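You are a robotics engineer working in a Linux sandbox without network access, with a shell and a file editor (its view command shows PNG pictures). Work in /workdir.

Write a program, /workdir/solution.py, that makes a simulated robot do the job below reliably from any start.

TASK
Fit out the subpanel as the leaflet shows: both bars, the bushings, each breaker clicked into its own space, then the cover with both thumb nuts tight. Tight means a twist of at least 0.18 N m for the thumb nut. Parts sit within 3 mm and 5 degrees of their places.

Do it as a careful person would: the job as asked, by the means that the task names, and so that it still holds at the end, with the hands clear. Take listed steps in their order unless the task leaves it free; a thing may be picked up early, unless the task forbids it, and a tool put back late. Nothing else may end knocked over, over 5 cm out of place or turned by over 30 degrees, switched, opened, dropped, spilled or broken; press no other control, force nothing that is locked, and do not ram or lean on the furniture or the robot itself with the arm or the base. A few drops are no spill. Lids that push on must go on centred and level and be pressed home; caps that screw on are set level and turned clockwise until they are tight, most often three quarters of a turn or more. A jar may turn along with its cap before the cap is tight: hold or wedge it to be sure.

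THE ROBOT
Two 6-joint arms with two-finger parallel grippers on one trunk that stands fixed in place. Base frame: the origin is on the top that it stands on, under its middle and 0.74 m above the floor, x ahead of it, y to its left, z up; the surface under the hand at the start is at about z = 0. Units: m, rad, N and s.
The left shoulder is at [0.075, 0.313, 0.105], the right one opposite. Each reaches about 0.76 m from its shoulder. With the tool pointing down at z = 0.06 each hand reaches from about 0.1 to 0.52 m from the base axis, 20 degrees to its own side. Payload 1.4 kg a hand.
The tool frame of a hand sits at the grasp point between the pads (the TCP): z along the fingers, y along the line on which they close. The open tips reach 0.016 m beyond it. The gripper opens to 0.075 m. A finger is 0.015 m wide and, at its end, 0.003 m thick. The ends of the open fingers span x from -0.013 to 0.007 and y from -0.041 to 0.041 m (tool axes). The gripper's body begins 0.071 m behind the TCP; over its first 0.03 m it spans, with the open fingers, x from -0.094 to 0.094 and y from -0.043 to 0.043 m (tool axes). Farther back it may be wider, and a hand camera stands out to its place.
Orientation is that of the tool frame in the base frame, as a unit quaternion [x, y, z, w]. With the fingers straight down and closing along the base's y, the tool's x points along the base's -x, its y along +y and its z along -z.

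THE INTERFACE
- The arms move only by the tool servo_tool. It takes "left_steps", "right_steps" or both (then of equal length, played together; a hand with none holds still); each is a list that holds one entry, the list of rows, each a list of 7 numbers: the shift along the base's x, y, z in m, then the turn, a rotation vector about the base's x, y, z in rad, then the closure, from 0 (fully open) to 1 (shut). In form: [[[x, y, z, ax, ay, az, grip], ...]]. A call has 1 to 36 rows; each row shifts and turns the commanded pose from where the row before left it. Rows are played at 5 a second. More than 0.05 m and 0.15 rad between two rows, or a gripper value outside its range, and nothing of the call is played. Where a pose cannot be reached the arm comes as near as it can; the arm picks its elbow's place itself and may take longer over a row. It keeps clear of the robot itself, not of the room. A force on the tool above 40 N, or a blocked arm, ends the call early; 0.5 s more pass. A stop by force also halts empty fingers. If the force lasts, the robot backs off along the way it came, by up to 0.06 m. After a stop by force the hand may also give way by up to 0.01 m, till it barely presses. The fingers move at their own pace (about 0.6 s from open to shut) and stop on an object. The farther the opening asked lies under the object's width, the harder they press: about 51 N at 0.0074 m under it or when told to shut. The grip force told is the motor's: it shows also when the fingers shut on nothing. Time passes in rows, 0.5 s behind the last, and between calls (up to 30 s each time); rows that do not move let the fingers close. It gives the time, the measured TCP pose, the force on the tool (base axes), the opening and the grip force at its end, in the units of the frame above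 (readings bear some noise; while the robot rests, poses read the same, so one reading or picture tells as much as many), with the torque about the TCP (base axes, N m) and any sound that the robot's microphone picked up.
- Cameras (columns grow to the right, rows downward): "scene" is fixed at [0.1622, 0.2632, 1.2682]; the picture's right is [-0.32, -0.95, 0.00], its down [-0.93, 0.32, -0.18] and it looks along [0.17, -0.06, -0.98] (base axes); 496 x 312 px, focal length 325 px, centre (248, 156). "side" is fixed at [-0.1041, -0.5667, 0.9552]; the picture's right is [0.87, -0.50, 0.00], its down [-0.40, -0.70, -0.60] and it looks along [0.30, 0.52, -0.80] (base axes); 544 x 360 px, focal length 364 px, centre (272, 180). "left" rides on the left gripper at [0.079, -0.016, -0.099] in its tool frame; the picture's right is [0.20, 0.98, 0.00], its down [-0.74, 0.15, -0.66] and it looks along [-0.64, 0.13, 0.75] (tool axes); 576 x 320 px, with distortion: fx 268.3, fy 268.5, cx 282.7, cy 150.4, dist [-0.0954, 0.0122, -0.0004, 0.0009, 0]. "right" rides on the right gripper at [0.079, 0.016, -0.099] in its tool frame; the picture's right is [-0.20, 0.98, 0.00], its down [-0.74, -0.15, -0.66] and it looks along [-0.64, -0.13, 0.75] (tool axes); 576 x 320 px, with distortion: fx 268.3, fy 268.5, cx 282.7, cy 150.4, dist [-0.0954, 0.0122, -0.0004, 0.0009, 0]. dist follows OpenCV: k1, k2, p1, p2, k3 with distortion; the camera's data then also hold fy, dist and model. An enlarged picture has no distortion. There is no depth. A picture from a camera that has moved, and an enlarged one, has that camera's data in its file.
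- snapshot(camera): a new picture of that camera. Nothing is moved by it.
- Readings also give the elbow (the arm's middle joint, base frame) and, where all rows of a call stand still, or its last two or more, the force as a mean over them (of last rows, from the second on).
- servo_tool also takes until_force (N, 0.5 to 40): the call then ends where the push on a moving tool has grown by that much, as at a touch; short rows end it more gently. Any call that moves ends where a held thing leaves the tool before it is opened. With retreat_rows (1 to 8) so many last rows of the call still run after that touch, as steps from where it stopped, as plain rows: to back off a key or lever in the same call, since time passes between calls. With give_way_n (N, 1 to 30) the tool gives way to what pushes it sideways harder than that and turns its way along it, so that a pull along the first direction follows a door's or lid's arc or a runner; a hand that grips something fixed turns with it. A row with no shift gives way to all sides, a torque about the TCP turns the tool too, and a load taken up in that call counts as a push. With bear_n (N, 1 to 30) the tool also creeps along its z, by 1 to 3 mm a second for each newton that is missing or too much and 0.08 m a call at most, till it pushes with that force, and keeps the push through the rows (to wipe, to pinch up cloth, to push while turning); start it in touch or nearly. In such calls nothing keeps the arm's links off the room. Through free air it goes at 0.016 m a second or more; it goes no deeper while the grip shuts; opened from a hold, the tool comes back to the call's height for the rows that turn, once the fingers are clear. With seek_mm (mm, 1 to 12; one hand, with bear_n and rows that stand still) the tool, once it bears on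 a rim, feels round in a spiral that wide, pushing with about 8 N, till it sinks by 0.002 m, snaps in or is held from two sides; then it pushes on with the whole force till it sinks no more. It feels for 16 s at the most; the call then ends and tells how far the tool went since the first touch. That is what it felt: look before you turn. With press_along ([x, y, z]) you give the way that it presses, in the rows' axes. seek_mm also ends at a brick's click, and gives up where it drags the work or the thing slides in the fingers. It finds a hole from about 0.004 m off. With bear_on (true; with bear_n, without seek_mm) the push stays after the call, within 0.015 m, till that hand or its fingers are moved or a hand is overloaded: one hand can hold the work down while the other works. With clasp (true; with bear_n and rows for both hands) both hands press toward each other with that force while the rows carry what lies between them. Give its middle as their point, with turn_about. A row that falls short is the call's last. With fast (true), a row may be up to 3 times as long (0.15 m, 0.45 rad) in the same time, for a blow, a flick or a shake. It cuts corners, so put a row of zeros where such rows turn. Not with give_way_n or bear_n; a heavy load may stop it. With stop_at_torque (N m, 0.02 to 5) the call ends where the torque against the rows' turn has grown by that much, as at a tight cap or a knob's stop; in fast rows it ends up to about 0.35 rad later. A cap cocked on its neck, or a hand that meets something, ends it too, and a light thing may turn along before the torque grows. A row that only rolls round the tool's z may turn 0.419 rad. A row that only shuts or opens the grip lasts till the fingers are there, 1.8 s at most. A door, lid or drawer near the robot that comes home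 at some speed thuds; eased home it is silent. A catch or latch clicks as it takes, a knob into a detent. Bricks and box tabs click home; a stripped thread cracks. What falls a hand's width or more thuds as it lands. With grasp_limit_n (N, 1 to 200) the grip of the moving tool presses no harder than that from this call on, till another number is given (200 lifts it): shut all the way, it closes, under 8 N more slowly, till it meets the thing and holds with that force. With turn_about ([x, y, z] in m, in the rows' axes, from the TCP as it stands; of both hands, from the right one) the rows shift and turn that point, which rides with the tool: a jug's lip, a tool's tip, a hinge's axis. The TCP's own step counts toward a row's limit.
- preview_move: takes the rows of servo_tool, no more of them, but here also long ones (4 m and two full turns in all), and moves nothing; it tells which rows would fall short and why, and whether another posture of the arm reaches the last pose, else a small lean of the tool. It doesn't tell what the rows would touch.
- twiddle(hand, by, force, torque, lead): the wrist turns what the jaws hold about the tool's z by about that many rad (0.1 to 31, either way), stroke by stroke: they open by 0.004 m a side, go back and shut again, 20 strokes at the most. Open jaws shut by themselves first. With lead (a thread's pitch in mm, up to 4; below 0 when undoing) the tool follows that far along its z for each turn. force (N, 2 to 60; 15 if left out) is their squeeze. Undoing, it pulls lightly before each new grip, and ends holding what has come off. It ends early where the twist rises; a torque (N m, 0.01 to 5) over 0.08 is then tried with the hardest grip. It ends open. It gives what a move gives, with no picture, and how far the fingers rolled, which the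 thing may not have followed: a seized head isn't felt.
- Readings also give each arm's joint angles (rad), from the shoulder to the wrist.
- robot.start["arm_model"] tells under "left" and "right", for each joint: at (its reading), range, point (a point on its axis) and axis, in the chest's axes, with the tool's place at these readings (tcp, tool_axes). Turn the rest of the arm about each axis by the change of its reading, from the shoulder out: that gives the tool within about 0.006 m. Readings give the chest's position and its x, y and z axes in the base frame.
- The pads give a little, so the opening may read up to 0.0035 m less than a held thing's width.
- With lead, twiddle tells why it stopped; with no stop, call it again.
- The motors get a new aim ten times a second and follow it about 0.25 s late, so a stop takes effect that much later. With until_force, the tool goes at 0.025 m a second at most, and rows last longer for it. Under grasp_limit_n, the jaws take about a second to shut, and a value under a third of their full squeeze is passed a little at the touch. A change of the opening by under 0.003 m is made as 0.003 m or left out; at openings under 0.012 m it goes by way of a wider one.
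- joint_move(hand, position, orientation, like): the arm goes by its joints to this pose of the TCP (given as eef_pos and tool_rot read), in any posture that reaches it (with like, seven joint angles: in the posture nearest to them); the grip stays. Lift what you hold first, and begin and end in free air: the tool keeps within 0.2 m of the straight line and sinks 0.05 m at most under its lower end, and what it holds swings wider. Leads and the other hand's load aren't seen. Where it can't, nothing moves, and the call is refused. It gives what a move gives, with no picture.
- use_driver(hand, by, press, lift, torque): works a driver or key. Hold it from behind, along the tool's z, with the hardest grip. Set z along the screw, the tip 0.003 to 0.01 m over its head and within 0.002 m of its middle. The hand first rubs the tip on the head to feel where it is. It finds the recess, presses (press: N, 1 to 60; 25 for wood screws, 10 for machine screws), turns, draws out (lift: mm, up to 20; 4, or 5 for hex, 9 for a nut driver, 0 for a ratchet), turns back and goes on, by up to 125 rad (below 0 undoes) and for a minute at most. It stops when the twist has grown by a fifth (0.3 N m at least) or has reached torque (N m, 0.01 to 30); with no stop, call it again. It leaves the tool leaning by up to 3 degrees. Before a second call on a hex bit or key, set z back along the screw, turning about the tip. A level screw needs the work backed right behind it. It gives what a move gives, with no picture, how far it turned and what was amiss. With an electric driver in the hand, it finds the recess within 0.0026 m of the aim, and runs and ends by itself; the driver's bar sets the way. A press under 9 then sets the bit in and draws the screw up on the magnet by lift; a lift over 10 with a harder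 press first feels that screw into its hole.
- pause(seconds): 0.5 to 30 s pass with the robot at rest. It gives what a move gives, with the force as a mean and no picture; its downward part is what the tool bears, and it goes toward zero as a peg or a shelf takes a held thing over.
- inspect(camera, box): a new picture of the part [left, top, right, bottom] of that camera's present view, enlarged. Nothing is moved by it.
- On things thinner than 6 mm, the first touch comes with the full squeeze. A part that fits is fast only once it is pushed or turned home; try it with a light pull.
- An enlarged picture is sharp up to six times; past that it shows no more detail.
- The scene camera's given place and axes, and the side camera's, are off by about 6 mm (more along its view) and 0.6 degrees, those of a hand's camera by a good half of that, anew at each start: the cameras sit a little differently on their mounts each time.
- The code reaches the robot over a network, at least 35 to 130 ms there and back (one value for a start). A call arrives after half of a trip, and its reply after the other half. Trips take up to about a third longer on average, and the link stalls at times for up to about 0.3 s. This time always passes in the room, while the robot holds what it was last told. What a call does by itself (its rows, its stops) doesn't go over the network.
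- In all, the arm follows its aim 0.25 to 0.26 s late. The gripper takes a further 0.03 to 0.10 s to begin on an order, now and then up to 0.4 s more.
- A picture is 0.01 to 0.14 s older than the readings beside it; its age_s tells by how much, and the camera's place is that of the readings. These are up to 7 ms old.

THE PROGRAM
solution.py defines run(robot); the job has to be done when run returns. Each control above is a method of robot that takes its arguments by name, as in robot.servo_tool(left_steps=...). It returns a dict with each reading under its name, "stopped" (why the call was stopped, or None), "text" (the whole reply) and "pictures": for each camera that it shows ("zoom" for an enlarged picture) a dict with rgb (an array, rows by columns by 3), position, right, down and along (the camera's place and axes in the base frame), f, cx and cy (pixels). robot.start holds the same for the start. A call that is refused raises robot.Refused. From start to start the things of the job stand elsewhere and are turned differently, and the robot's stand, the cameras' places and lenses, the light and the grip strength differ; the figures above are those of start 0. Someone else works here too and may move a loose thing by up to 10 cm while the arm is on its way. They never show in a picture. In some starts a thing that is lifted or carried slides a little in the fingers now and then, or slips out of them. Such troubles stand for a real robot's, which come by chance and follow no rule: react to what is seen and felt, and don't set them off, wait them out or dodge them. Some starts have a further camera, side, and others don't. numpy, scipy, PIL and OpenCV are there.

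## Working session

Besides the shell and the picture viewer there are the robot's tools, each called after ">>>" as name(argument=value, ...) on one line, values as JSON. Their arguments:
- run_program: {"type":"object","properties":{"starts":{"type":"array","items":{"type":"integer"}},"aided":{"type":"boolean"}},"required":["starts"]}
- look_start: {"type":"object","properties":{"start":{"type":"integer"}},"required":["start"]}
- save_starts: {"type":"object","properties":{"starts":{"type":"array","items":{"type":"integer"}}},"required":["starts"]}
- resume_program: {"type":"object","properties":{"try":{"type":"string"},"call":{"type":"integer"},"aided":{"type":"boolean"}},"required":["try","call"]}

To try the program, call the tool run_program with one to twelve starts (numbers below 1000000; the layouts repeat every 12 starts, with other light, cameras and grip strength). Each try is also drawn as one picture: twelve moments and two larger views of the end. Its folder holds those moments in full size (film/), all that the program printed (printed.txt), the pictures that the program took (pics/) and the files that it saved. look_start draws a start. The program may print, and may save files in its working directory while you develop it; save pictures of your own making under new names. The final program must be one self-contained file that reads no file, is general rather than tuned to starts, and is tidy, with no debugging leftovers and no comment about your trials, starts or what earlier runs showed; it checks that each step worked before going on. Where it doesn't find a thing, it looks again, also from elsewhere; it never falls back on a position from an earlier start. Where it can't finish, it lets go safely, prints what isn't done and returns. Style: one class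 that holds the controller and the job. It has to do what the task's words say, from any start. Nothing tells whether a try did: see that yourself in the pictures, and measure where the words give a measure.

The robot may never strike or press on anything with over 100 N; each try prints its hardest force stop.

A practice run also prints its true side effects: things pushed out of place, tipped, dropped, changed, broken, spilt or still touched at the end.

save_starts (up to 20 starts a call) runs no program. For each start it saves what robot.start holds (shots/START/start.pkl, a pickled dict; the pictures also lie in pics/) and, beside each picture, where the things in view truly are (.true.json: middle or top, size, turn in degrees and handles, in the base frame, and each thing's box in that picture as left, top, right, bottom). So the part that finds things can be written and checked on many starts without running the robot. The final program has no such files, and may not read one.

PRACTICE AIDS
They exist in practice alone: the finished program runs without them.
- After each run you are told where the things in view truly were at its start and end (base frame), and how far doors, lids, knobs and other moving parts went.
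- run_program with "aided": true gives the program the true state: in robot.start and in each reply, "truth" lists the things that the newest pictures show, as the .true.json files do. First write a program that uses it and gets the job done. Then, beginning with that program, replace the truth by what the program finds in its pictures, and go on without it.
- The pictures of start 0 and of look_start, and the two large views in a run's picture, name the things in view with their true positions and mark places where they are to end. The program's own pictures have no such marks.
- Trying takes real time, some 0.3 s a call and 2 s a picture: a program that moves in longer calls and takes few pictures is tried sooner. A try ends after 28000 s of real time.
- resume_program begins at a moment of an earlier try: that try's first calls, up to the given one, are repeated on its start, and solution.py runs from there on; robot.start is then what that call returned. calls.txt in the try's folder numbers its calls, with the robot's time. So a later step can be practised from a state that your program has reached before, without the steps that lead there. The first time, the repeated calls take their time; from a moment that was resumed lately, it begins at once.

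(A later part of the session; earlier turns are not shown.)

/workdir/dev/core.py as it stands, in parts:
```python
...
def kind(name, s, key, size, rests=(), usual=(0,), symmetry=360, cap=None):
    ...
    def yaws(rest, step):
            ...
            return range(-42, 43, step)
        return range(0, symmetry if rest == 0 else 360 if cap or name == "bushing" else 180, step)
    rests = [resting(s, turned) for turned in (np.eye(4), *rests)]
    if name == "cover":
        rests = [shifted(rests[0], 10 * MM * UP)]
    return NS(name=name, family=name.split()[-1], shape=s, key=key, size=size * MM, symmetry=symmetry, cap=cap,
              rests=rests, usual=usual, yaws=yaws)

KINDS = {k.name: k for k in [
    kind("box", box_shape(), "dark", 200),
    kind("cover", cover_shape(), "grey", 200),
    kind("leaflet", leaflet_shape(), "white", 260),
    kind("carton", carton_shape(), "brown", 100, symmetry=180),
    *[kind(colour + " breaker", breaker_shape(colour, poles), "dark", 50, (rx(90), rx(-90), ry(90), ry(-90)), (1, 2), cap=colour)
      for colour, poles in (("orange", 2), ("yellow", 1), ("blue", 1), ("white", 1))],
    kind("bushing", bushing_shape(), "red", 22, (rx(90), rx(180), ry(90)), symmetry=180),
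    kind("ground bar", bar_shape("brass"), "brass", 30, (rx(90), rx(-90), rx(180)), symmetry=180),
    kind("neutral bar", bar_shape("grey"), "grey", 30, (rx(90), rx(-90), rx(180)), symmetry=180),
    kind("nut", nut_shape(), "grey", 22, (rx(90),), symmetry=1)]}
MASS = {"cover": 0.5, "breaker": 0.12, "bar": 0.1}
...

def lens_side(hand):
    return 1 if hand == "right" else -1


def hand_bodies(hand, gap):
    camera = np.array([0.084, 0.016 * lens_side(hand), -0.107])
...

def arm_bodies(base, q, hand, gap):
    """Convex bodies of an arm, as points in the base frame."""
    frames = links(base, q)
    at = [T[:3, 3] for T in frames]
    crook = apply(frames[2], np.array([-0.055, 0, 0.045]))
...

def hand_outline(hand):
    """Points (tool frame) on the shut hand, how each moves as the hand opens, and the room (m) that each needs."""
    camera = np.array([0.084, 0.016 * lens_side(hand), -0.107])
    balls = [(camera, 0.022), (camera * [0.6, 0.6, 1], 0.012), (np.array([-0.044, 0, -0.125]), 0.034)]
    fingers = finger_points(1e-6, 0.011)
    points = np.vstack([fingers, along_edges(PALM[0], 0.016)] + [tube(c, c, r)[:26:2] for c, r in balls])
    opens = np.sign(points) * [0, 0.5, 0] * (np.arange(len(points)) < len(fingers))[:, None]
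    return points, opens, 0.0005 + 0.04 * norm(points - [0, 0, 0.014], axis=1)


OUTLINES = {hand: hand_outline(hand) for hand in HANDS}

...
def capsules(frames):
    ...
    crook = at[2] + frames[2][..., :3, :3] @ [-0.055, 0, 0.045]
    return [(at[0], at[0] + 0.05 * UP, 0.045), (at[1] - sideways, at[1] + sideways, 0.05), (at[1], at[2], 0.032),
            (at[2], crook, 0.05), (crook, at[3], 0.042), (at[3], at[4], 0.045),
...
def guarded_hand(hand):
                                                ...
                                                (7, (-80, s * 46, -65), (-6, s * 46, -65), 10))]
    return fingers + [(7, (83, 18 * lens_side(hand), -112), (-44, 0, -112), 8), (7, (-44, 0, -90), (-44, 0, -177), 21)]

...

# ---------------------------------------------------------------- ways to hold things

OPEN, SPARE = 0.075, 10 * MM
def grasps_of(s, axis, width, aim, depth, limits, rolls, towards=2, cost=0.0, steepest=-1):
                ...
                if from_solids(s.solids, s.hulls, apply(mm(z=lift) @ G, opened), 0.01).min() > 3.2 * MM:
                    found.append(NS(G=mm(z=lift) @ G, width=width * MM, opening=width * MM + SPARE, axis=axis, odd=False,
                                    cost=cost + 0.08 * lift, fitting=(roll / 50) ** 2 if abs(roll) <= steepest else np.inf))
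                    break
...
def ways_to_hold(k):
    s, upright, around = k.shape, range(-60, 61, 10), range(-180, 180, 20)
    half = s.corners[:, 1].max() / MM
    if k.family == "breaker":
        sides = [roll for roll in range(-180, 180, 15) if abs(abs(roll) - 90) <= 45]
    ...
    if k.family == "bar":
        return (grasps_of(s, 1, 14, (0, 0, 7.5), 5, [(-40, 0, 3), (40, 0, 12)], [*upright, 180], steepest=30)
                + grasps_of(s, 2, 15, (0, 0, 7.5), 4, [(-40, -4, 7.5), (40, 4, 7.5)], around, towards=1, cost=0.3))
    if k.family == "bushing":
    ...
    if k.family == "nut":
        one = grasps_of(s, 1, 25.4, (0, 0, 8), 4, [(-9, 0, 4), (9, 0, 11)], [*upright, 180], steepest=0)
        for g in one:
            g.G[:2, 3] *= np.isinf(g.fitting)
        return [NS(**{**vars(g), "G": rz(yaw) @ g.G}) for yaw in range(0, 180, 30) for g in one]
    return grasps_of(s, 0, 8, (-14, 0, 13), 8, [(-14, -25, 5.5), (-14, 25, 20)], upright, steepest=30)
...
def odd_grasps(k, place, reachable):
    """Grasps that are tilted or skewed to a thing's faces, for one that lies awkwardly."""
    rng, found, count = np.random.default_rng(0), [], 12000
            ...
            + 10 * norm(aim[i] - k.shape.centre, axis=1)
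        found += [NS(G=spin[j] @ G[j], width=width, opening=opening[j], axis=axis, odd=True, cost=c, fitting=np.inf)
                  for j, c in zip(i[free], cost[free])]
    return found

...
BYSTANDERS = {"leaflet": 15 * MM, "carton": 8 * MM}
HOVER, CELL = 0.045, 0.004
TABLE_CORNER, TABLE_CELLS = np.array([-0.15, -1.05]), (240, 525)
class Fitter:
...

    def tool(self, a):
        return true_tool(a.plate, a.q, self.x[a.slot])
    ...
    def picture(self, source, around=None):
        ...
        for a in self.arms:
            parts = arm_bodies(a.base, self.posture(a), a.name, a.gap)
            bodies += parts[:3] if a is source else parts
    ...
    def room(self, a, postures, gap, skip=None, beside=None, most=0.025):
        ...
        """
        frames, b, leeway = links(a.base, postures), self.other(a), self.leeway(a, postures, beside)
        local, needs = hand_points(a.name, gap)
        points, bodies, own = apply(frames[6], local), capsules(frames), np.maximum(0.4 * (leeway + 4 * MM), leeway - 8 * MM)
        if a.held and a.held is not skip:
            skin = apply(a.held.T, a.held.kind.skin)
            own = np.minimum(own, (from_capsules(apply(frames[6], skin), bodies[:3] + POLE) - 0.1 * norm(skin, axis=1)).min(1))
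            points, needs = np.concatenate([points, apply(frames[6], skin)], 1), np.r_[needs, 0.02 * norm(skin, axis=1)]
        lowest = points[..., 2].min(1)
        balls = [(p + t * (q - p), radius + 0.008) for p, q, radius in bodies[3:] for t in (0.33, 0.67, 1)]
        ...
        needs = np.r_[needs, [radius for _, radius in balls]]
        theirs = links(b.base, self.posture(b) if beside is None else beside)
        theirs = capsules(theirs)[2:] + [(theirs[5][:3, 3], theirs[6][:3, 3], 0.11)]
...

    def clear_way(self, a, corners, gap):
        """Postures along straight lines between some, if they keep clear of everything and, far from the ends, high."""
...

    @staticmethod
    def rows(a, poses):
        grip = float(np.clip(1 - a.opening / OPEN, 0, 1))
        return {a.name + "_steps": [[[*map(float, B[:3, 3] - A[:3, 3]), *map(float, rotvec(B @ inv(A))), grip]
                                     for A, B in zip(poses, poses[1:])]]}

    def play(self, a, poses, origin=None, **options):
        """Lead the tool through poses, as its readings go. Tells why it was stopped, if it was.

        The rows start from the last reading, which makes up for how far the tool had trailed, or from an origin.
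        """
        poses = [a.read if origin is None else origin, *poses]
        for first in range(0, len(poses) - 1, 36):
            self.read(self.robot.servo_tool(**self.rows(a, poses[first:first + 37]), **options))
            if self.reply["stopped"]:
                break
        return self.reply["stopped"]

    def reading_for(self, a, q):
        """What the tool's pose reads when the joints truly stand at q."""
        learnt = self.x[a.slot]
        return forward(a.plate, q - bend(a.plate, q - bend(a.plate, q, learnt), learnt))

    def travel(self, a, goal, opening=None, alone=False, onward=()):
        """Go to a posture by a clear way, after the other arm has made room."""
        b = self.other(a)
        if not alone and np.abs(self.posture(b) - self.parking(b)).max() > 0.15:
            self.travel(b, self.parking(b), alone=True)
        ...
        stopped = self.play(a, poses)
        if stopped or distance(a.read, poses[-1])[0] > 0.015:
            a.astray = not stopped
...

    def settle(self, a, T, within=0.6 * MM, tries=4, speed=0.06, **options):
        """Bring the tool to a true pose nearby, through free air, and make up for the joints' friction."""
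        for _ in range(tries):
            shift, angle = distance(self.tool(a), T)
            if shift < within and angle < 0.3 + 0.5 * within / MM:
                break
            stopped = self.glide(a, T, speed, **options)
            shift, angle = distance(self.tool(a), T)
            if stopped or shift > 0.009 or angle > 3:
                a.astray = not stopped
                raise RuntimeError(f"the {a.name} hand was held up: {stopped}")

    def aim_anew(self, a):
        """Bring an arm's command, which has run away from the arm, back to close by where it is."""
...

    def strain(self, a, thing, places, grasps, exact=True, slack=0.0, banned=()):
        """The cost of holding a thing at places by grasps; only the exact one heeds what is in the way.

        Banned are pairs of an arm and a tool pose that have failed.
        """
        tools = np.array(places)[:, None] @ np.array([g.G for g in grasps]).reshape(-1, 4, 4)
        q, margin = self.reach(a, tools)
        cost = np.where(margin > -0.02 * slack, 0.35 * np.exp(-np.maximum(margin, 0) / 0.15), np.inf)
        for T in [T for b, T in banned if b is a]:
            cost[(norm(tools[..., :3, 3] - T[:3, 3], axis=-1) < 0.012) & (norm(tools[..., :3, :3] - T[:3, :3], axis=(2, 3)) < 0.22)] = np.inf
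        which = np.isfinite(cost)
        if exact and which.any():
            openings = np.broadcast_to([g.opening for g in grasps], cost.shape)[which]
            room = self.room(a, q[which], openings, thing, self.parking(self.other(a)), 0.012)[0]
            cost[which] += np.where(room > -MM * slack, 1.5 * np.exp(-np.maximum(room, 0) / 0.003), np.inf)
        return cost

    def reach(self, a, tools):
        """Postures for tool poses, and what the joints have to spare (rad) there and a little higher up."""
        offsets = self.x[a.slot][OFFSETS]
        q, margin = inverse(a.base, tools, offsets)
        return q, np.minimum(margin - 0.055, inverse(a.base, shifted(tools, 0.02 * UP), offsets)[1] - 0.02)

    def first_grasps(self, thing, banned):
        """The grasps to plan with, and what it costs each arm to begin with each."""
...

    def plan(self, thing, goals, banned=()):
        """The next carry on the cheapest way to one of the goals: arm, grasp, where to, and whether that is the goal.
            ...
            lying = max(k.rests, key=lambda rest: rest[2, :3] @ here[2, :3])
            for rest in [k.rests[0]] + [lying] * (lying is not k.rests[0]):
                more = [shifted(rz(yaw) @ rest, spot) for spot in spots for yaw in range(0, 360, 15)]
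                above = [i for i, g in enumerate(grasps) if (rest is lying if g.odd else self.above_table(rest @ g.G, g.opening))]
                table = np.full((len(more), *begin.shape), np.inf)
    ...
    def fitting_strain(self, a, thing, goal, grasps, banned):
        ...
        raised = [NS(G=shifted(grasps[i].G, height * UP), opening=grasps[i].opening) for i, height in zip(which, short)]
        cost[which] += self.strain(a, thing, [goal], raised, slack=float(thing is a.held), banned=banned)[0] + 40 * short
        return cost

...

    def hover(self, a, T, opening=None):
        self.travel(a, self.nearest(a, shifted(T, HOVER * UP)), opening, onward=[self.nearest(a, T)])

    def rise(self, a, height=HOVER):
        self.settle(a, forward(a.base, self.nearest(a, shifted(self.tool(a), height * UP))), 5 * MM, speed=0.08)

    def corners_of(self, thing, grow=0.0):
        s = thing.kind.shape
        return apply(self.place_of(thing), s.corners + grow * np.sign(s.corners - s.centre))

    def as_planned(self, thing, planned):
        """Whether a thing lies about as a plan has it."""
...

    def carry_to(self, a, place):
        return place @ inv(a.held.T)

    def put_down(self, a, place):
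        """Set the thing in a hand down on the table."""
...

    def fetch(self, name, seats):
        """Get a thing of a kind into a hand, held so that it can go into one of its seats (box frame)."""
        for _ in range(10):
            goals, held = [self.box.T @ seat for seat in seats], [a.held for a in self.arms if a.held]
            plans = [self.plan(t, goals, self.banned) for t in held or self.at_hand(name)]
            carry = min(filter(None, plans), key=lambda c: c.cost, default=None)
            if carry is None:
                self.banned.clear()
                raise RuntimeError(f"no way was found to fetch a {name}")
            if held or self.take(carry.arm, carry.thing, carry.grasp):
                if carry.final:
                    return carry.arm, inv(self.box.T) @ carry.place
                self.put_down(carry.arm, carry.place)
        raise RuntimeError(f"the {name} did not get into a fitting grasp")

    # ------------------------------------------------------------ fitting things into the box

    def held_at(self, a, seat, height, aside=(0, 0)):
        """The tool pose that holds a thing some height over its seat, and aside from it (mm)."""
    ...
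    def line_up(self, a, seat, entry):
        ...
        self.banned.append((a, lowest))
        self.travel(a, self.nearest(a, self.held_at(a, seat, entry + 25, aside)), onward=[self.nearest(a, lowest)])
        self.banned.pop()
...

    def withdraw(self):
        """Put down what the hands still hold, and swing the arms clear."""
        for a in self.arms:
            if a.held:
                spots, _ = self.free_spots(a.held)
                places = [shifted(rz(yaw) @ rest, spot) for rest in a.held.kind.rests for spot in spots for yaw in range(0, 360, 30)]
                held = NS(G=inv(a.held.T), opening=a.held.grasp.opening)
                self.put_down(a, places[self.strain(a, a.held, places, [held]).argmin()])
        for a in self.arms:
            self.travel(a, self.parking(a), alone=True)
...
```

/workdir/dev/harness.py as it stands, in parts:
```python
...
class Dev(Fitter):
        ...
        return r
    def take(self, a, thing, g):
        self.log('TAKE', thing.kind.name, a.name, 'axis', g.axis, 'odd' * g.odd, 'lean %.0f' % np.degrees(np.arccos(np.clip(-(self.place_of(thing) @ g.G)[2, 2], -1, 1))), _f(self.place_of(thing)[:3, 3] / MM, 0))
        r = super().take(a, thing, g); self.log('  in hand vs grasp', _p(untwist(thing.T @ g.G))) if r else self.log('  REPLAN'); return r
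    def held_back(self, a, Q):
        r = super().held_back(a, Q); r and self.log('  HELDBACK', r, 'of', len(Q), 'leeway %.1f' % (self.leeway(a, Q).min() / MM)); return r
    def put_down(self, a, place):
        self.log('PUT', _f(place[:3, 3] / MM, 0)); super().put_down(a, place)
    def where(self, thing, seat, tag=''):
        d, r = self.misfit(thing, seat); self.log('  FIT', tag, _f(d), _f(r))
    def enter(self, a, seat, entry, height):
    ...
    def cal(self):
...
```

```bash
cd /workdir; cp -r src src_034; cat > /tmp/e1.py <<'EOF'
import sys; sys.path.insert(0,'/workdir/dev')
from ed import *
# --- rests
sub('b','''        return range(0, symmetry if rest == 0 else 360 if cap or name == "bushing" else 180, step)
    rests = [resting(s, turned) for turned in (np.eye(4), *rests)]
    if name == "cover":
        rests = [shifted(rests[0], 10 * MM * UP)]
''','''        return range(0, 360 if name == "nut" and abs(rests[rest][2, 2]) < 0.5 else symmetry, step)
    rests = [resting(s, turned) for turned in (np.eye(4), *rests)]
    if name == "cover":
        rests.append(shifted(rests[0], 10 * MM * UP))
''')
sub('b','''KINDS = {k.name''','''SIDES = (rx(90), rx(-90), ry(90), ry(-90), rx(180))
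KINDS = {k.name''')
sub('b','kind("cover", cover_shape(), "grey", 200),','kind("cover", cover_shape(), "grey", 200, usual=(1,)),')
sub('b','(rx(90), rx(-90), ry(90), ry(-90)), (1, 2), cap=colour)','SIDES[:4], (1, 2), cap=colour)')
sub('b','(rx(90), rx(180), ry(90)), symmetry=180)','SIDES, symmetry=180)')
sub('b','(rx(90), rx(-90), rx(180)), symmetry=180)','SIDES, symmetry=180)',2)
sub('b','(rx(90),), symmetry=1)','(rx(90), rx(180)), symmetry=1)')
# --- hand outline
method('e','hand_bodies','''
def stalk(hand):
    """The middle of a hand's camera, and where its stalk leaves the wrist (tool frame)."""
    return np.array([0.086, 0.017 if hand == "right" else -0.017, -0.108]), np.array([-0.044, 0, -0.112])


def hand_bodies(hand, gap):
    camera, root = stalk(hand)
    return ([finger(s, gap, i, i + 2) for s in (-1, 1) for i in range(len(FINGER) - 1)] + PALM
            + [tube(camera, camera, 0.024), tube(camera, root, 0.012)])
''')
sub('e','''def lens_side(hand):
    return 1 if hand == "right" else -1


''','')
sub('e','''    return fingers + [(7, (83, 18 * lens_side(hand), -112), (-44, 0, -112), 8), (7, (-44, 0, -90), (-44, 0, -177), 21)]''',
 '''    return fingers + [(7, (83, 18 if hand == "right" else -18, -112), (-44, 0, -112), 8), (7, (-44, 0, -90), (-44, 0, -177), 21)]''')
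method('e','hand_outline','''
def hand_outline(hand):
    """Points (tool frame) on or in the shut hand, how each moves as the hand opens, and the room (m) that each needs."""
    camera, root = stalk(hand)
    fingers, palm = finger_points(1e-6, 0.009), along_edges(PALM[0], 0.012)
    balls = [(camera, 0.019), (root - 0.013 * UP, 0.034)] + [(root + t * (camera - root), 0.009) for t in (0.4, 0.55, 0.7, 0.85)]
    points = np.vstack([fingers, palm, [centre for centre, _ in balls]])
    opens = np.sign(points) * [0, 0.5, 0] * (np.arange(len(points)) < len(fingers))[:, None]
    radii = np.r_[np.zeros(len(fingers) + len(palm)), [radius for _, radius in balls]]
    return points, opens, radii + 0.0005 + 0.04 * norm(points - [0, 0, 0.014], axis=1)
''')
sub('e','''def arm_bodies(base, q, hand, gap):
    """Convex bodies of an arm, as points in the base frame."""
    frames = links(base, q)
''','''def arm_bodies(frames, hand, gap):
    """Convex bodies of an arm, as points in the base frame."""
''')
sub('e','(at[1] - sideways, at[1] + sideways, 0.05)','(at[1] - sideways, at[1] + sideways, 0.045)')
sub('f','parts = arm_bodies(a.base, self.posture(a), a.name, a.gap)','parts = arm_bodies(self.skeleton(a, self.posture(a)), a.name, a.gap)')
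sub('f','''    def tool(self, a):''','''    @staticmethod
    def skeleton(a, q):
        """The frames of an arm's links; what was learnt about its base only holds from the forearm on."""
        return links(a.plate, q)[:3] + links(a.base, q)[3:]

    def tool(self, a):''')
sub('g','frames, b, leeway = links(a.base, postures),','frames, b, leeway = self.skeleton(a, postures),')
sub('g','theirs = links(b.base, self.posture(b) if beside is None else beside)','theirs = self.skeleton(b, self.posture(b) if beside is None else beside)')
sub('g','bodies[:3] + POLE) - 0.1 * norm(skin, axis=1))','bodies[:3] + POLE) - 0.02 * norm(skin, axis=1))')
sub('g','lowest = points[..., 2].min(1)','lowest = (points[..., 2] - needs).min(1)')
sub('g','''        points, bodies, own = apply(frames[6], local), capsules(frames), np.maximum(0.4 * (leeway + 4 * MM), leeway - 8 * MM)''',
'''        points, bodies, own = apply(frames[6], local), capsules(frames), as_room(leeway)''')
sub('e','''# ---------------------------------------------------------------- ways to hold things
''','''def as_room(leeway):
    """The guard is only known to some millimetres, and coming up against it does no harm."""
    return np.maximum(0.4 * (leeway + 4 * MM), leeway - 8 * MM)


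def way_out(T):
    """The shift, one unit high, by which open fingers come off a thing: upward along their pads."""
    up = UP - T[..., 2:3, 1] * T[..., :3, 1]
    return up / np.maximum(up[..., 2:], 0.5)


# ---------------------------------------------------------------- ways to hold things
''')
# --- settle, travel
method('g','settle','''
    def settle(self, a, T, within=0.6 * MM, tries=4, speed=0.06, **options):
        """Bring the tool to a true pose nearby, through free air, and make up for the joints' friction."""
        for left in range(tries, 0, -1):
            shift, angle = distance(self.tool(a), T)
            if shift < within and angle < 0.3 + 0.5 * within / MM:
                break
            stopped = self.glide(a, T, speed, **options)
            miss = max(np.divide(distance(self.tool(a), T), (0.009, 3)))
            if stopped or miss > (2.4 if left == tries else 1):
                a.astray = not stopped
                raise RuntimeError(f"the {a.name} hand was held up: {stopped}")
''')
sub('g','distance(a.read, poses[-1])[0] > 0.015:','distance(a.read, poses[-1])[0] > 0.025:')
sub('g','''    def clear_way(''','''    def over(self, a, T, height, gap):
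        """A posture some height over a tool pose, and farther from the arm's base if there is more room there."""
        out = (T[:3, 3] - a.plate[:3, 3]) * [1, 1, 0]
        Q = np.array([self.nearest(a, shifted(T, height * way_out(T) + step * MM * out / norm(out))) for step in (0, 10, 20, 35)])
        return Q[self.room(a, Q, gap, beside=self.parking(self.other(a)), most=3 * MM)[0].round(5).argmax()]

    def clear_way(''')
method('g','strain','''
    def strain(self, a, thing, places, grasps, exact=True, slack=0.0, banned=()):
        """The cost of holding a thing at places by grasps; only the exact one heeds what is in the way.

        Banned are pairs of an arm and a tool pose that have failed.
        """
        tools = np.array(places)[:, None] @ np.array([g.G for g in grasps]).reshape(-1, 4, 4)
        q, lifted, margin = self.reach(a, tools)
        cost = np.where(margin > -0.02 * slack, 0.35 * np.exp(-np.maximum(margin, 0) / 0.15), np.inf)
        for T in [T for b, T in banned if b is a]:
            cost[(norm(tools[..., :3, 3] - T[:3, 3], axis=-1) < 0.012) & (norm(tools[..., :3, :3] - T[:3, :3], axis=(2, 3)) < 0.22)] = np.inf
        which, parked = np.isfinite(cost), self.parking(self.other(a))
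        if exact and which.any():
            openings = np.broadcast_to([g.opening for g in grasps], cost.shape)[which]
            room = np.minimum(self.room(a, q[which], openings, thing, parked, 0.012)[0], as_room(self.leeway(a, lifted[which], parked)))
            cost[which] += np.where(room > -MM * slack, 1.5 * np.exp(-np.maximum(room, 0) / 0.003), np.inf)
        return cost
''')
method('g','reach','''
    def reach(self, a, tools):
        """Postures for tool poses and for a little higher up, and what the joints have to spare (rad)."""
        offsets = self.x[a.slot][OFFSETS]
        (q, margin), (lifted, above) = (inverse(a.base, T, offsets) for T in (tools, shifted(tools, LIFT * way_out(tools))))
        return q, lifted, np.minimum(margin - 0.055, above - 0.015)
''')
sub('f','HOVER, CELL = 0.045, 0.004','LIFT, HOVER, CELL = 0.022, 0.045, 0.004')
method('g','first_grasps','''
    @staticmethod
    def tipped(thing):
        """The grasp that holds a thing, then the same turned about the pads, to let the thing drop onto a face."""
        return [NS(G=inv(thing.T) @ mm(z=10) @ ry(tip) @ mm(z=-10), opening=thing.grasp.opening, axis=thing.grasp.axis,
                   odd=True, cost=(tip / 17) ** 2, fitting=np.inf if tip else thing.grasp.fitting)
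                for tip in (0, 12, -12, 24, -24, 36, -36)]

    def first_grasps(self, thing, banned):
        """The grasps to plan with, and what it costs each arm to begin with each."""
        grasps, here = thing.kind.grasps, self.place_of(thing)
        if thing.parent is not None and thing.parent is not self.box:
            held = self.tipped(thing)
            return grasps + held, np.array([[np.inf] * len(grasps) + [0 if a is thing.parent else np.inf] * len(held) for a in self.arms])

        def costs(some):
            return np.array([self.strain(a, thing, [here], [NS(G=g.pick, opening=g.opening) for g in some], banned=banned)[0]
                             for a in self.arms])

        begin = costs(grasps)
        if (begin + [g.cost for g in grasps]).min() > 1.5:
            odd = odd_grasps(thing.kind, here, lambda tools: np.any([self.reach(a, tools)[2] > 0 for a in self.arms], 0))
            cost = costs(odd)
            best = np.argsort(cost.min(0) + [g.cost for g in odd])[:8]
            grasps, begin = grasps + [odd[i] for i in best], np.c_[begin, cost[:, best]]
        return grasps, begin
''')
sub('g','def plan(self, thing, goals, banned=()):','def plan(self, thing, goals, banned=(), every_rest=False):')
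sub('g','''            for rest in [k.rests[0]] + [lying] * (lying is not k.rests[0]):
''','''            for rest in [rest for rest in k.rests if rest is k.rests[0] or rest is lying or every_rest and k.name != "cover"]:
''')
sub('g','''if (rest is lying if g.odd else self.above_table(rest @ g.G, g.opening))]''','''if self.above_table(rest @ g.G, g.opening)]''')
sub('g','''        return None

    @staticmethod
    def above_table''','''        return self.plan(thing, goals, banned, True) if places and not every_rest else None

    @staticmethod
    def above_table''')
# --- grasps
sub('e','''                    found.append(NS(G=mm(z=lift) @ G, width=width * MM, opening=width * MM + SPARE, axis=axis, odd=False,
''','''                    G = mm(z=lift) @ G
                    found.append(NS(G=G, pick=G, width=width * MM, opening=width * MM + SPARE, axis=axis, odd=False,
''')
sub('e','''[*upright, 180], steepest=30)
                + grasps_of(s, 2, 15''','''both_ways, steepest=30)
                + grasps_of(s, 2, 15''')
sub('e','''    half = s.corners[:, 1].max() / MM
    if k.family == "breaker":''','''    half, both_ways = s.corners[:, 1].max() / MM, [*upright, 135, 180, 225]
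    if k.family == "breaker":''')
sub('e','''(40, 4, 7.5)], around, towards=1, cost=0.3))''','''(40, 4, 7.5)], range(-180, 180, 15), towards=1, cost=0.3))''')
sub('e','''[*upright, 180], steepest=0)''','''[*both_ways, -90, 90], steepest=0)''')
sub('e','''        return [NS(**{**vars(g), "G": rz(yaw) @ g.G}) for yaw''','''        return [NS(**{**vars(g), "G": rz(yaw) @ g.G, "pick": rz(yaw) @ g.G}) for yaw''')
sub('e','''        found += [NS(G=spin[j] @ G[j], width=width, opening=opening[j], axis=axis, odd=True, cost=c, fitting=np.inf)
                  for j, c in zip(i[free], cost[free])]
''','''        for j, c in zip(i[free], cost[free]):
            swing = np.cross(G[j, :3, 1], np.eye(3)[axis] * np.sign(G[j, axis, 1]))
            squared = about(aim[j], np.r_[0, 0, 0, swing / np.sinc(np.arcsin(norm(swing)) / np.pi)]) @ G[j]
            found.append(NS(G=spin[j] @ squared, pick=spin[j] @ G[j], width=width, opening=opening[j], axis=axis, odd=True,
                            cost=c, fitting=np.inf))
''')
sub('e','''    """Grasps that are tilted or skewed to a thing's faces, for one that lies awkwardly."""''','''    """Grasps that pick a thing that lies awkwardly tilted or skewed to its faces; the fingers then square it up."""''')
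# --- job
method('h','hover','''
    def hover(self, a, T, opening=None):
        self.travel(a, self.over(a, T, HOVER, a.gap if opening is None else opening), opening, onward=[self.nearest(a, T)])
''')
method('h','rise','''
    def rise(self, a, height=HOVER):
        T = self.tool(a)
        top = forward(a.base, self.over(a, T, height, a.gap))
        if norm(top[:3, 3] - T[:3, 3] - height * way_out(T)) > 5 * MM:
            self.settle(a, forward(a.base, self.nearest(a, shifted(T, 0.8 * LIFT * way_out(T)))), 5 * MM)
        self.settle(a, top, 5 * MM, speed=0.08)
''')
method('h','take','''
    def take(self, a, thing, g):
        """Pick a thing up by a grasp, unless a close look shows that it lies otherwise. Tells whether it is held as planned."""
        k, planned = thing.kind, thing.T
        self.banned.append((a, thing.T @ g.pick))
        self.hover(a, thing.T @ g.pick, g.opening)
        self.fade(thing.slot, 1, spread(1, 1, 0, 0, 0, 1.5))
        self.look(a, [thing])
        if self.as_planned(thing, planned) and k.name != "cover":
            self.observe(self.picture(a, self.corners_of(thing, 0.004)), thing)
        if not self.as_planned(thing, planned):
            self.banned.pop()
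            return False
        T = thing.T @ g.pick
        if not np.isfinite(self.strain(a, thing, [thing.T], [NS(G=g.pick, opening=g.opening)], slack=1.0)).all():
            return False
        for opening in np.minimum(g.opening + np.array([16, 10, 5]) * MM, OPEN) if not g.odd and k.name != "cover" else ():
            if self.room(a, self.nearest(a, T)[None], opening, thing)[0][0] > 3 * MM:
                a.opening = opening
                break
        self.settle(a, shifted(T, LIFT * way_out(T)), 2.5 * MM, 2, until_force=22)
        self.settle(a, shifted(T, 0.006 * way_out(T)), 1.5 * MM, 2, until_force=20)
        self.settle(a, T, 1.0 * MM, 2)
        self.set_fingers(a, 0.0)
        if not g.width - 0.005 < a.gap < g.opening - 0.004:
            self.let_go(a, g)
            raise RuntimeError(f"the fingers did not close on the {k.name}")
        self.hand_over(thing, a, self.tool(a) @ inv(g.G), spread(*[0.1] * 6))
        self.loosen(thing, spread(2.5, 0.3, 2.5, 1, 7, 1) if g.odd else spread(1.3, 0.2, 1.6, 0.5, 0.8, 0.5))
        thing.grasp = g
        self.banned.pop()
        self.rise(a, 0.03)
        self.look_at_load(a)
        return max(np.divide(distance(thing.T, inv(g.G)), (0.005, 4))) < 1
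''')
sub('h','''    def carry_to(self, a, place):
        return place @ inv(a.held.T)

''','')
method('h','put_down','''
    def releases(self, a, places, slack, banned):
        """The tool poses that set the thing in a hand down at places most easily, and their costs."""
        grasps, thing = self.tipped(a.held), a.held
        costs = self.strain(a, thing, places, grasps, slack=slack, banned=banned) + [g.cost for g in grasps]
        if not np.isfinite(costs.min()):
            raise RuntimeError(f"there is no room to put the {thing.kind.name} down")
        tools = places @ np.array([g.G for g in grasps])[costs.argmin(1)]
        return shifted(tools, -apply(tools @ thing.T, thing.kind.shape.corners)[..., 2].min(1)[:, None] * UP), costs.min(1)

    def put_down(self, a, place):
        """Set the thing in a hand down on the table."""
        thing, T = a.held, self.releases(a, place[None], 1.0, self.banned)[0][0]
        self.banned.append((a, T))
        self.hover(a, T)
        self.look(a)
        self.look_at_load(a)
        T, skin = self.releases(a, place[None], 3.0, self.banned[:-1])[0][0], apply(place, thing.kind.skin)
        if clearance(self.obstacles(thing), skin[None], np.zeros(len(skin)), 0.01)[0] < 3 * MM:
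            raise RuntimeError(f"something lies where the {thing.kind.name} was to go")
        self.settle(a, shifted(T, 0.010 * UP), 2.0 * MM, 2)
        self.settle(a, shifted(T, 0.003 * UP), 1.2 * MM, 2)
        self.glide(a, shifted(T, -1.0 * MM * UP), 0.02)
        self.banned.pop()
        doubt = 1.5 + distance(self.place_of(thing), place)[1] / 8
        self.hand_over(thing, None, settled(thing.kind, self.place_of(thing)), spread(doubt, doubt, 0.1, 0.1, 0.1, 1.3 * doubt))
        self.let_go(a, thing.grasp)

    def set_aside(self, a):
        """Put the thing in a hand down wherever it goes most easily."""
        spots, costs = self.free_spots(a.held)
        near = np.argsort(costs + np.abs(norm(spots - a.plate[:3, 3], axis=1) - 0.3))[:12]
        places = np.array([shifted(rz(yaw) @ rest, spots[i]) for i in near for rest in a.held.kind.rests for yaw in range(0, 360, 30)])
        height = apply(places, a.held.kind.shape.corners)[..., 2].max(1)
        self.put_down(a, places[(self.releases(a, places, 0.0, self.banned)[1] + 20 * height).argmin()])
''')
method('h','fetch','''
    def fetch(self, name, seats):
        """Get a thing of a kind into a hand, held so that it can go into one of its seats (box frame)."""
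        for _ in range(14):
            goals, held = [self.box.T @ seat for seat in seats], [a.held for a in self.arms if a.held]
            plans = [self.plan(t, goals, self.banned) for t in held or self.at_hand(name)]
            carry = min(filter(None, plans), key=lambda c: c.cost, default=None)
            if carry is None and held:
                self.set_aside(held[0].parent)
            elif carry is None:
                self.banned.clear()
                raise RuntimeError(f"no way was found to fetch a {name}")
            elif held or self.take(carry.arm, carry.thing, carry.grasp):
                if carry.final:
                    return carry.arm, inv(self.box.T) @ carry.place
                self.put_down(carry.arm, carry.place)
        raise RuntimeError(f"the {name} did not get into a fitting grasp")
''')
sub('h','''self.travel(a, self.nearest(a, self.held_at(a, seat, entry + 25, aside)), onward=[self.nearest(a, lowest)])''',
'''self.travel(a, self.over(a, self.held_at(a, seat, entry, aside), 0.025, a.gap), onward=[self.nearest(a, lowest)])''')
method('h','withdraw','''
    def withdraw(self):
        """Put down what the hands still hold, and swing the arms clear."""
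        for a in self.arms:
            if a.held:
                self.set_aside(a)
        for a in self.arms:
            self.travel(a, self.parking(a), alone=True)
''')
sub('/workdir/dev/t_plan.py',"q=F.nearest(a,shifted(T,HOVER*UP))","q=F.over(a,T,HOVER,gap)")
sub('/workdir/dev/t_plan.py',"lean(th.T@g.G),","lean(th.T@g.pick),")
sub('/workdir/dev/t_plan.py',"l=go(a,th.T@g.G,g.opening)","l=go(a,th.T@g.pick,g.opening)")
sub('/workdir/dev/harness.py',"(self.place_of(thing) @ g.G)[2, 2]","(self.place_of(thing) @ g.pick)[2, 2]")
EOF
python3 /tmp/e1.py; cd dev; python3 mk.py harness full; ls /tmp/sv*; (python3 t_plan.py 0 1 2 3 4 5 & python3 t_plan.py 6 7 8 9 10 11; wait) 2>&1 | cut -c1-600
```

```text
/tmp/sv0.pkl
/tmp/sv1.pkl
/tmp/sv10.pkl
/tmp/sv11.pkl
/tmp/sv13.pkl
/tmp/sv15.pkl
/tmp/sv18.pkl
/tmp/sv2.pkl
/tmp/sv20.pkl
/tmp/sv23.pkl
/tmp/sv26.pkl
/tmp/sv3.pkl
/tmp/sv31.pkl
/tmp/sv4.pkl
/tmp/sv5.pkl
/tmp/sv6.pkl
/tmp/sv7.pkl
/tmp/sv8.pkl
/tmp/sv9.pkl
6 plan 14 all 21 bu:r0(15>15)*L-1 orbr:r2*1.4(28>27)r0(48>42)r0(6>6) yebr:r2*1.4(24>24)r0(30>60)r0(6>6)
0 plan 17 all 23 grba:l1*2.0(36>36)l1(10>10) whbr:r2*1.4(3>3)r0(42>48)l0(18>18) blbr:r2*1.4(15>15)r0(30>60)l0(12>12) yebr:l2*2.2(5>0)r0(30>60)l0(12>12) nu:l1(0>0)*L4
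7 plan 12 all 17 bu:r0(20>20)*L5 yebr:r2*1.4(19>19)r0(36>54)r0(6>6)
1 plan 10 all 15 blbr:r0(30>60)*L3l0(12>12) whbr:l2*1.6(12>11)r0(42>48)l0(12>12)
2 plan 13 all 19 neba:l1*2.5(39>38)r1(10>10) bu:r1(10>10)*L5 bu:r0(20>20)*L0 orbr:r2*1.7(50>50)r0(30>60)r0(6>6) blbr:r2*1.5(20>20)r0(42>48)r0(6>6) yebr:r2*1.5(32>32)r0(36>54)r0(6>6) yebr:r2*1.4(19>19)r0(30>60)r0(6>6)
8 plan 14 all 20 neba:l1*2.0(43>43)l1(10>10) grba:l1*1.8(47>47)l1(0>0) orbr:r2*1.6(23>22)l0(36>54)l0(12>12) yebr:l2*1.4(2>0)l0(36>54)l0(6>6) yebr:l2*1.6(13>12)l0(30>60)l0(6>6)
3 plan 13 all 18 yebr:r2*1.5(3>1)r0(30>60)l0(12>12) yebr:l2*2.0(20>20)l0(30>60)r0(18>18) whbr:l2*1.7(11>11)r0(36>54)l0(12>12)
9 plan 15 all 21 grba:r1*1.8(37>36)r1(10>10) bu:r1(10>10)*L5 bu:NOPLAN[408 -248] bu:r1(0>0)*L3 yebr:r2*1.5(9>9)r0(30>60)r0(6>6) whbr:r2*1.4(25>25)r0(42>48)r0(6>6)
4 plan 8 all 13 grba:r1*2.1(29>28)r1(10>10) bu:r0(15>15)*L-2 yebr:r2*1.5(42>41)r0(42>48)r0(6>6) whbr:r2*1.4(48>48)r0(42>48)r0(6>6)
10 plan 13 all 18 grba:r1*2.1(47>47)r1(0>0)*L-2 bu:NOPLAN[495 23] bu:r0(5>5)*L-2 whbr:r2*1.3(28>28)r0(30>60)r0(6>6) whbr:r2*1.5(21>21)r0(30>60)r0(6>6) nu:NOPLAN[106 -364]
5 plan 12 all 17 grba:l1*2.0(40>40)r1(10>10) yebr:r2*1.4(45>45)r0(42>48)r0(6>6) yebr:r2*1.4(25>25)r0(30>60)r0(6>6) whbr:r2*2.0(48>48)r0(42>48)r0(6>6) co:NOPLAN[413 168]
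11 plan 9 all 14 bu:l0(5>5)*L2 bu:l1(30>30)*L-2 orbr:l2*1.2(35>35)l0(42>48)l0(12>12)
```

```bash
cd /workdir/dev; cat > /tmp/n1.py <<'EOF'
__name__='x'
exec(open('/workdir/dev/t_plan.py').read())
k=KINDS['bushing']
for n in map(int,sys.argv[1:]):
    F=surveyed(n); th=F.at_hand('bushing')[0]
    for a in F.arms: put(F,a,F.parking(a))
    print('layout',n,'box',_p(untwist(F.box.T)))
    seats=[s for nm,s in steps() if nm=='bushing'][1]
    rows=[]
    for a in F.arms:
      off=F.x[a.slot][OFFSETS]
      for g in k.grasps:
        if not np.isfinite(g.fitting): continue
        T=shifted(F.box.T@seats[0],F.held_short(k,g)*UP)@g.G
        q,m=inverse(a.base,T,off); q2,m2=inverse(a.base,shifted(T,LIFT*UP),off)
        if m<-0.02: continue
        pk=F.parking(F.other(a)); r=F.room(a,q[None],g.opening,th,pk,0.012)[0][0]; l=F.leeway(a,np.array([q,q2]),pk)
        rows.append((min(r,as_room(l[1])),'%s ax%d lean %.0f z%s short %.0f margin %.2f %.2f q %s leeway %s room %.1f'%(a.name[0],g.axis,np.degrees(np.arccos(-T[2,2])),_f(T[:2,2]),F.held_short(k,g)/MM,m,m2,_f(q2,2),_f(l/MM),r/MM)))
    for r in sorted(rows,reverse=True)[:6]: print('  ',r[1])
EOF
python3 /tmp/n1.py 9 10 6 11
```

```text
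(no output)
```

```bash
cd /workdir/dev; python3 - <<'EOF'
s=open('t_plan.py').read()
i=s.index("if __name__=='__main__':")
open('planlib.py','w').write(s[:i]); open('t_plan.py','w').write("exec(open('/workdir/dev/planlib.py').read())\n"+s[i:])
EOF
sed -i "1d; s#dev/t_plan.py#dev/planlib.py#" /tmp/n1.py; python3 /tmp/n1.py 9 10 6 11
```

```text
layout 9 box [241.6 -306.7 0.0][-0.0 -0.0 -0.6]
   r ax0 lean 30 z[-0.5 0.0] short 15 margin 0.05 -0.04 q [-0.03 -0.01 2.16 1.54 0.01 -0.02] leeway [6.3 12.4] room 3.9
   r ax0 lean 35 z[-0.6 0.0] short 15 margin 0.03 -0.07 q [-0.03 0.07 2.13 1.56 0.01 -0.02] leeway [9.7 14.6] room 3.7
   r ax0 lean 40 z[-0.6 0.0] short 15 margin -0.00 -0.09 q [-0.03 0.15 2.11 1.59 0.01 -0.02] leeway [12.5 16.5] room 3.2
   r ax0 lean 25 z[-0.4 0.0] short 15 margin 0.08 -0.01 q [-0.03 -0.10 2.18 1.51 0.01 -0.02] leeway [2.6 9.8] room 2.6
   r ax0 lean 20 z[-0.3 0.0] short 14 margin 0.11 0.01 q [-0.04 -0.18 2.21 1.49 0.01 -0.02] leeway [-1.5 6.8] room 1.0
   r ax0 lean 15 z[-0.3 0.0] short 14 margin 0.13 0.04 q [-0.04 -0.27 2.23 1.46 0.01 -0.03] leeway [-5.8 3.6] room -0.7
layout 10 box [228.1 -290.8 0.0][0.0 0.0 -0.2]
   r ax0 lean 35 z[-0.6 0.0] short 15 margin 0.03 -0.06 q [0.04 0.02 2.18 1.56 -0.03 0.04] leeway [6.7 7.9] room 3.7
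   r ax0 lean 40 z[-0.6 0.0] short 15 margin 0.01 -0.09 q [0.04 0.10 2.17 1.58 -0.03 0.03] leeway [9.1 7.8] room 3.2
   r ax0 lean 30 z[-0.5 0.0] short 15 margin 0.05 -0.04 q [0.05 -0.06 2.20 1.54 -0.03 0.04] leeway [3.9 7.8] room 3.2
   r ax0 lean 45 z[-0.7 0.0] short 15 margin -0.02 -0.11 q [0.04 0.18 2.15 1.60 -0.03 0.03] leeway [11.3 7.7] room 2.8
   r ax0 lean 25 z[-0.4 0.0] short 15 margin 0.08 -0.02 q [0.05 -0.15 2.22 1.52 -0.02 0.05] leeway [1.0 7.7] room 2.0
   r ax0 lean 20 z[-0.3 0.0] short 14 margin 0.10 0.00 q [0.05 -0.24 2.25 1.50 -0.02 0.05] leeway [-2.1 6.4] room 0.8
layout 6 box [251.5 -308.3 0.0][-0.0 -0.0 -0.2]
   r ax0 lean 25 z[-0.4 0.0] short 15 margin 0.08 -0.01 q [-0.04 -0.06 2.15 1.51 0.02 -0.03] leeway [7.5 14.0] room 4.1
   r ax0 lean 30 z[-0.5 0.0] short 15 margin 0.05 -0.04 q [-0.04 0.03 2.12 1.54 0.02 -0.03] leeway [11.3 16.6] room 3.9
   r ax0 lean 35 z[-0.6 0.0] short 15 margin 0.02 -0.07 q [-0.04 0.11 2.09 1.57 0.02 -0.03] leeway [14.6 18.9] room 3.7
   r ax0 lean 40 z[-0.6 0.0] short 15 margin -0.01 -0.10 q [-0.03 0.19 2.07 1.60 0.02 -0.02] leeway [17.4 20.7] room 3.2
   r ax0 lean 20 z[-0.3 0.0] short 14 margin 0.11 0.02 q [-0.04 -0.15 2.17 1.48 0.01 -0.04] leeway [3.3 10.9] room 2.9
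   r ax0 lean 15 z[-0.3 0.0] short 14 margin 0.14 0.05 q [-0.04 -0.23 2.20 1.45 0.01 -0.04] leeway [-1.3 7.5] room 1.1
layout 11 box [246.6 209.4 0.0][0.0 0.0 0.2]
   r ax1 lean 20 z[-0.0 0.3] short 0 margin 0.32 0.18 q [1.38 0.89 0.74 1.18 -0.08 -0.18] leeway [9.9 17.7] room 5.6
   l ax1 lean 20 z[-0.0 0.3] short 0 margin 0.25 0.16 q [-1.11 -0.09 2.22 1.34 -0.14 0.44] leeway [9.8 22.4] room 5.5
   r ax1 lean 30 z[-0.0 0.5] short 0 margin 0.77 0.68 q [1.37 0.64 1.20 0.79 -0.12 -0.17] leeway [9.8 21.4] room 5.5
   l ax1 lean 10 z[-0.0 0.2] short 0 margin 0.31 0.22 q [-1.04 -0.26 2.28 1.28 -0.07 0.52] leeway [9.3 21.6] room 5.3
   l ax1 lean 0 z[-0.0 0.0] short 0 margin 0.36 0.27 q [-0.95 -0.42 2.34 1.23 0.01 0.61] leeway [8.8 21.0] room 5.1
   l ax1 lean 10 z[0.0 -0.2] short 0 margin 0.40 0.31 q [-0.82 -0.57 2.40 1.20 0.13 0.74] leeway [8.5 17.5] room 5.0
```

```bash
cd /workdir; cat > /tmp/e2.py <<'EOF'
import sys; sys.path.insert(0,'/workdir/dev')
from ed import *
sub('g','exact=True, slack=0.0, banned=()):','exact=True, slack=0.0, banned=(), lift=LIFT):')
sub('g','q, lifted, margin = self.reach(a, tools)','q, lifted, margin = self.reach(a, tools, lift)')
sub('g','def reach(self, a, tools):','def reach(self, a, tools, lift=LIFT):')
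sub('g','shifted(tools, LIFT * way_out(tools))','shifted(tools, lift * way_out(tools))')
sub('g','''        cost[which] += self.strain(a, thing, [goal], raised, slack=float(thing is a.held), banned=banned)[0] + 40 * short
''','''        cost[which] += 40 * short + self.strain(a, thing, [goal], raised, slack=1.5 if thing is a.held else 0.5, banned=banned,
                                                lift=(ENTRY[thing.kind.family] + 3) * MM - short[:, None])[0]
''')
EOF
python3 /tmp/e2.py; cd dev; python3 mk.py harness full; cat > /tmp/n2.py <<'EOF'
exec(open('/workdir/dev/planlib.py').read())
import pickle
ims=[]
for n,name in ((0,'yellow breaker'),(10,'nut'),(5,'cover')):
    F=surveyed(n)
    for t in F.at_hand(name): print(n,name,_f(t.T[:3,3]/MM,0),_f(np.degrees(rotvec(t.T)),0))
EOF
python3 /tmp/n2.py; (python3 t_plan.py 9 & python3 t_plan.py 10; wait) 2>&1 | cut -c1-600; ls /workdir/runs/033_start136/raw | head -3;  ls /workdir/runs/033_start142/raw | sort -n | head -3; ls /workdir/shots/5/pics /workdir/shots/5
```

```text
0 yellow breaker [214 -155 12] [-14 120 -120]
0 yellow breaker [281 -398 12] [-17 118 -118]
0 yellow breaker [406 40 12] [-68 71 -71]
10 nut [412 -478 -0] [-0 0 -8]
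10 nut [106 -364 -0] [0 0 -0]
5 cover [413 168 10] [-0 -0 55]
10 plan 12 all 18 grba:r1*2.1(47>47)r1(0>0)*L-2 bu:r1(10>10)r0(25>25)*L1 bu:l1(30>30)r0(0>0)*L2 whbr:r2*1.3(28>28)r0(30>60)r0(6>6) whbr:r2*1.5(21>21)r0(30>60)r0(6>6) nu:NOPLAN[106 -364]
9 plan 14 all 20 grba:r1*1.8(37>36)r1(10>10) bu:r1(10>10)*L5 bu:r0(20>20)*L-1 bu:r1(0>0)*L3 yebr:r2*1.5(9>9)r0(30>60)r0(6>6) whbr:r2*1.4(25>25)r0(42>48)r0(6>6)
1001.pkl
1002.pkl
1011.pkl
9.pkl
20.pkl
22.pkl
/workdir/shots/5:
pics
start.pkl

/workdir/shots/5/pics:
000_left.json
000_left.png
000_left.true.json
000_right.json
000_right.png
000_right.true.json
000_scene.json
000_scene.png
000_scene.true.json
000_side.json
000_side.png
000_side.true.json
```

```bash
cd /workdir; python3 - <<'EOF'
import cv2,numpy as np,json
a=[cv2.resize(cv2.imread(f'shots/{n}/pics/000_scene.png'),None,fx=1.6,fy=1.6,interpolation=cv2.INTER_CUBIC) for n in (5,10)]
cv2.imwrite('v/a.png',np.hstack(a))
for n in range(12):
    T=json.load(open(f'shots/{n}/pics/000_scene.true.json')); T=T if isinstance(T,list) else list(T.values())[0]
    print(n,[(t['name'][:12],[round(x*1000) for x in t['centre']],t.get('turn')) for t in T if 'cover' in t['name']])
EOF
```

```text
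Traceback (most recent call last):
  File "<stdin>", line 6, in <module>
TypeError: 'float' object is not iterable
```

View /workdir/v/a.png

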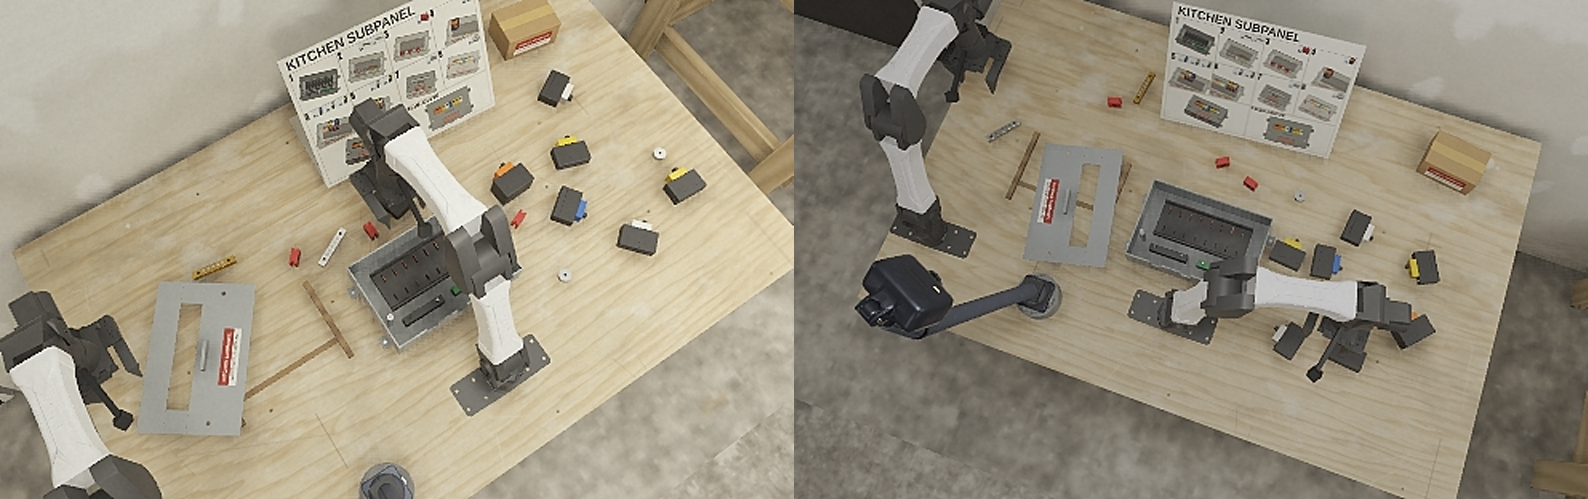

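```bash
cd /workdir/dev; cat > /tmp/n2.py <<'EOF'
exec(open('/workdir/dev/planlib.py').read())
for n in range(12):
    F=surveyed(n); t=F.at_hand('cover')[0]
    for a in F.arms: put(F,a,F.parking(a))
    grasps,begin=F.first_grasps(t,()); goal=F.box.T@mm(z=RIM)
    at=np.array([F.fitting_strain(a,t,goal,grasps,()) for a in F.arms])
    print(n,_f(t.T[:2,3]/MM,0),'yaw %.0f'%np.degrees(rotvec(t.T)[2]),'box',_f(F.box.T[:2,3]/MM,0),'begin',np.isfinite(begin).sum(1),_f(begin.min(1)),'goal',np.isfinite(at).sum(1),_f(at.min(1)),'both',_f((begin+at).min(1)),'spots',len(F.free_spots(t)[0]))
EOF
python3 /tmp/n2.py
```

```text
0 [365 542] yaw -6 box [308 145] begin [7 0] [0.0 inf] goal [9 2] [0.1 0.3] both [0.5 inf] spots 3
1 [293 529] yaw -107 box [295 156] begin [13  0] [0.0 inf] goal [10  2] [0.1 0.4] both [0.3 inf] spots 0
2 [283 41] yaw 0 box [246 -305] begin [8 6] [0.0 0.0] goal [ 0 14] [inf 0.1] both [inf 0.2] spots 0
3 [288 534] yaw -44 box [290 148] begin [7 0] [0.0 inf] goal [9 2] [0.1 0.3] both [0.5 inf] spots 1
4 [366 82] yaw 86 box [247 -300] begin [6 5] [0.0 0.0] goal [ 0 14] [inf 0.1] both [inf 0.3] spots 0
5 [413 168] yaw 55 box [300 -306] begin [6 0] [0.0 inf] goal [ 0 14] [inf 0.1] both [inf inf] spots 0
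6 [301 78] yaw 10 box [251 -308] begin [8 6] [0.0 0.0] goal [ 0 14] [inf 0.1] both [inf 0.3] spots 0
7 [276 72] yaw 28 box [302 -304] begin [7 9] [0.0 0.0] goal [ 0 14] [inf 0.1] both [inf 0.2] spots 0
8 [283 663] yaw -3 box [297 340] begin [6 0] [0.0 inf] goal [14  0] [0.1 inf] both [0.2 inf] spots 0
9 [233 102] yaw -176 box [242 -307] begin [8 6] [0.0 0.0] goal [ 0 14] [inf 0.1] both [inf 0.2] spots 1
10 [218 20] yaw -78 box [228 -291] begin [15  9] [0.0 0.0] goal [ 0 14] [inf 0.1] both [inf 0.2] spots 0
11 [225 578] yaw -20 box [247 209] begin [7 0] [0.0 inf] goal [12  1] [0.1 0.4] both [0.2 inf] spots 0
```

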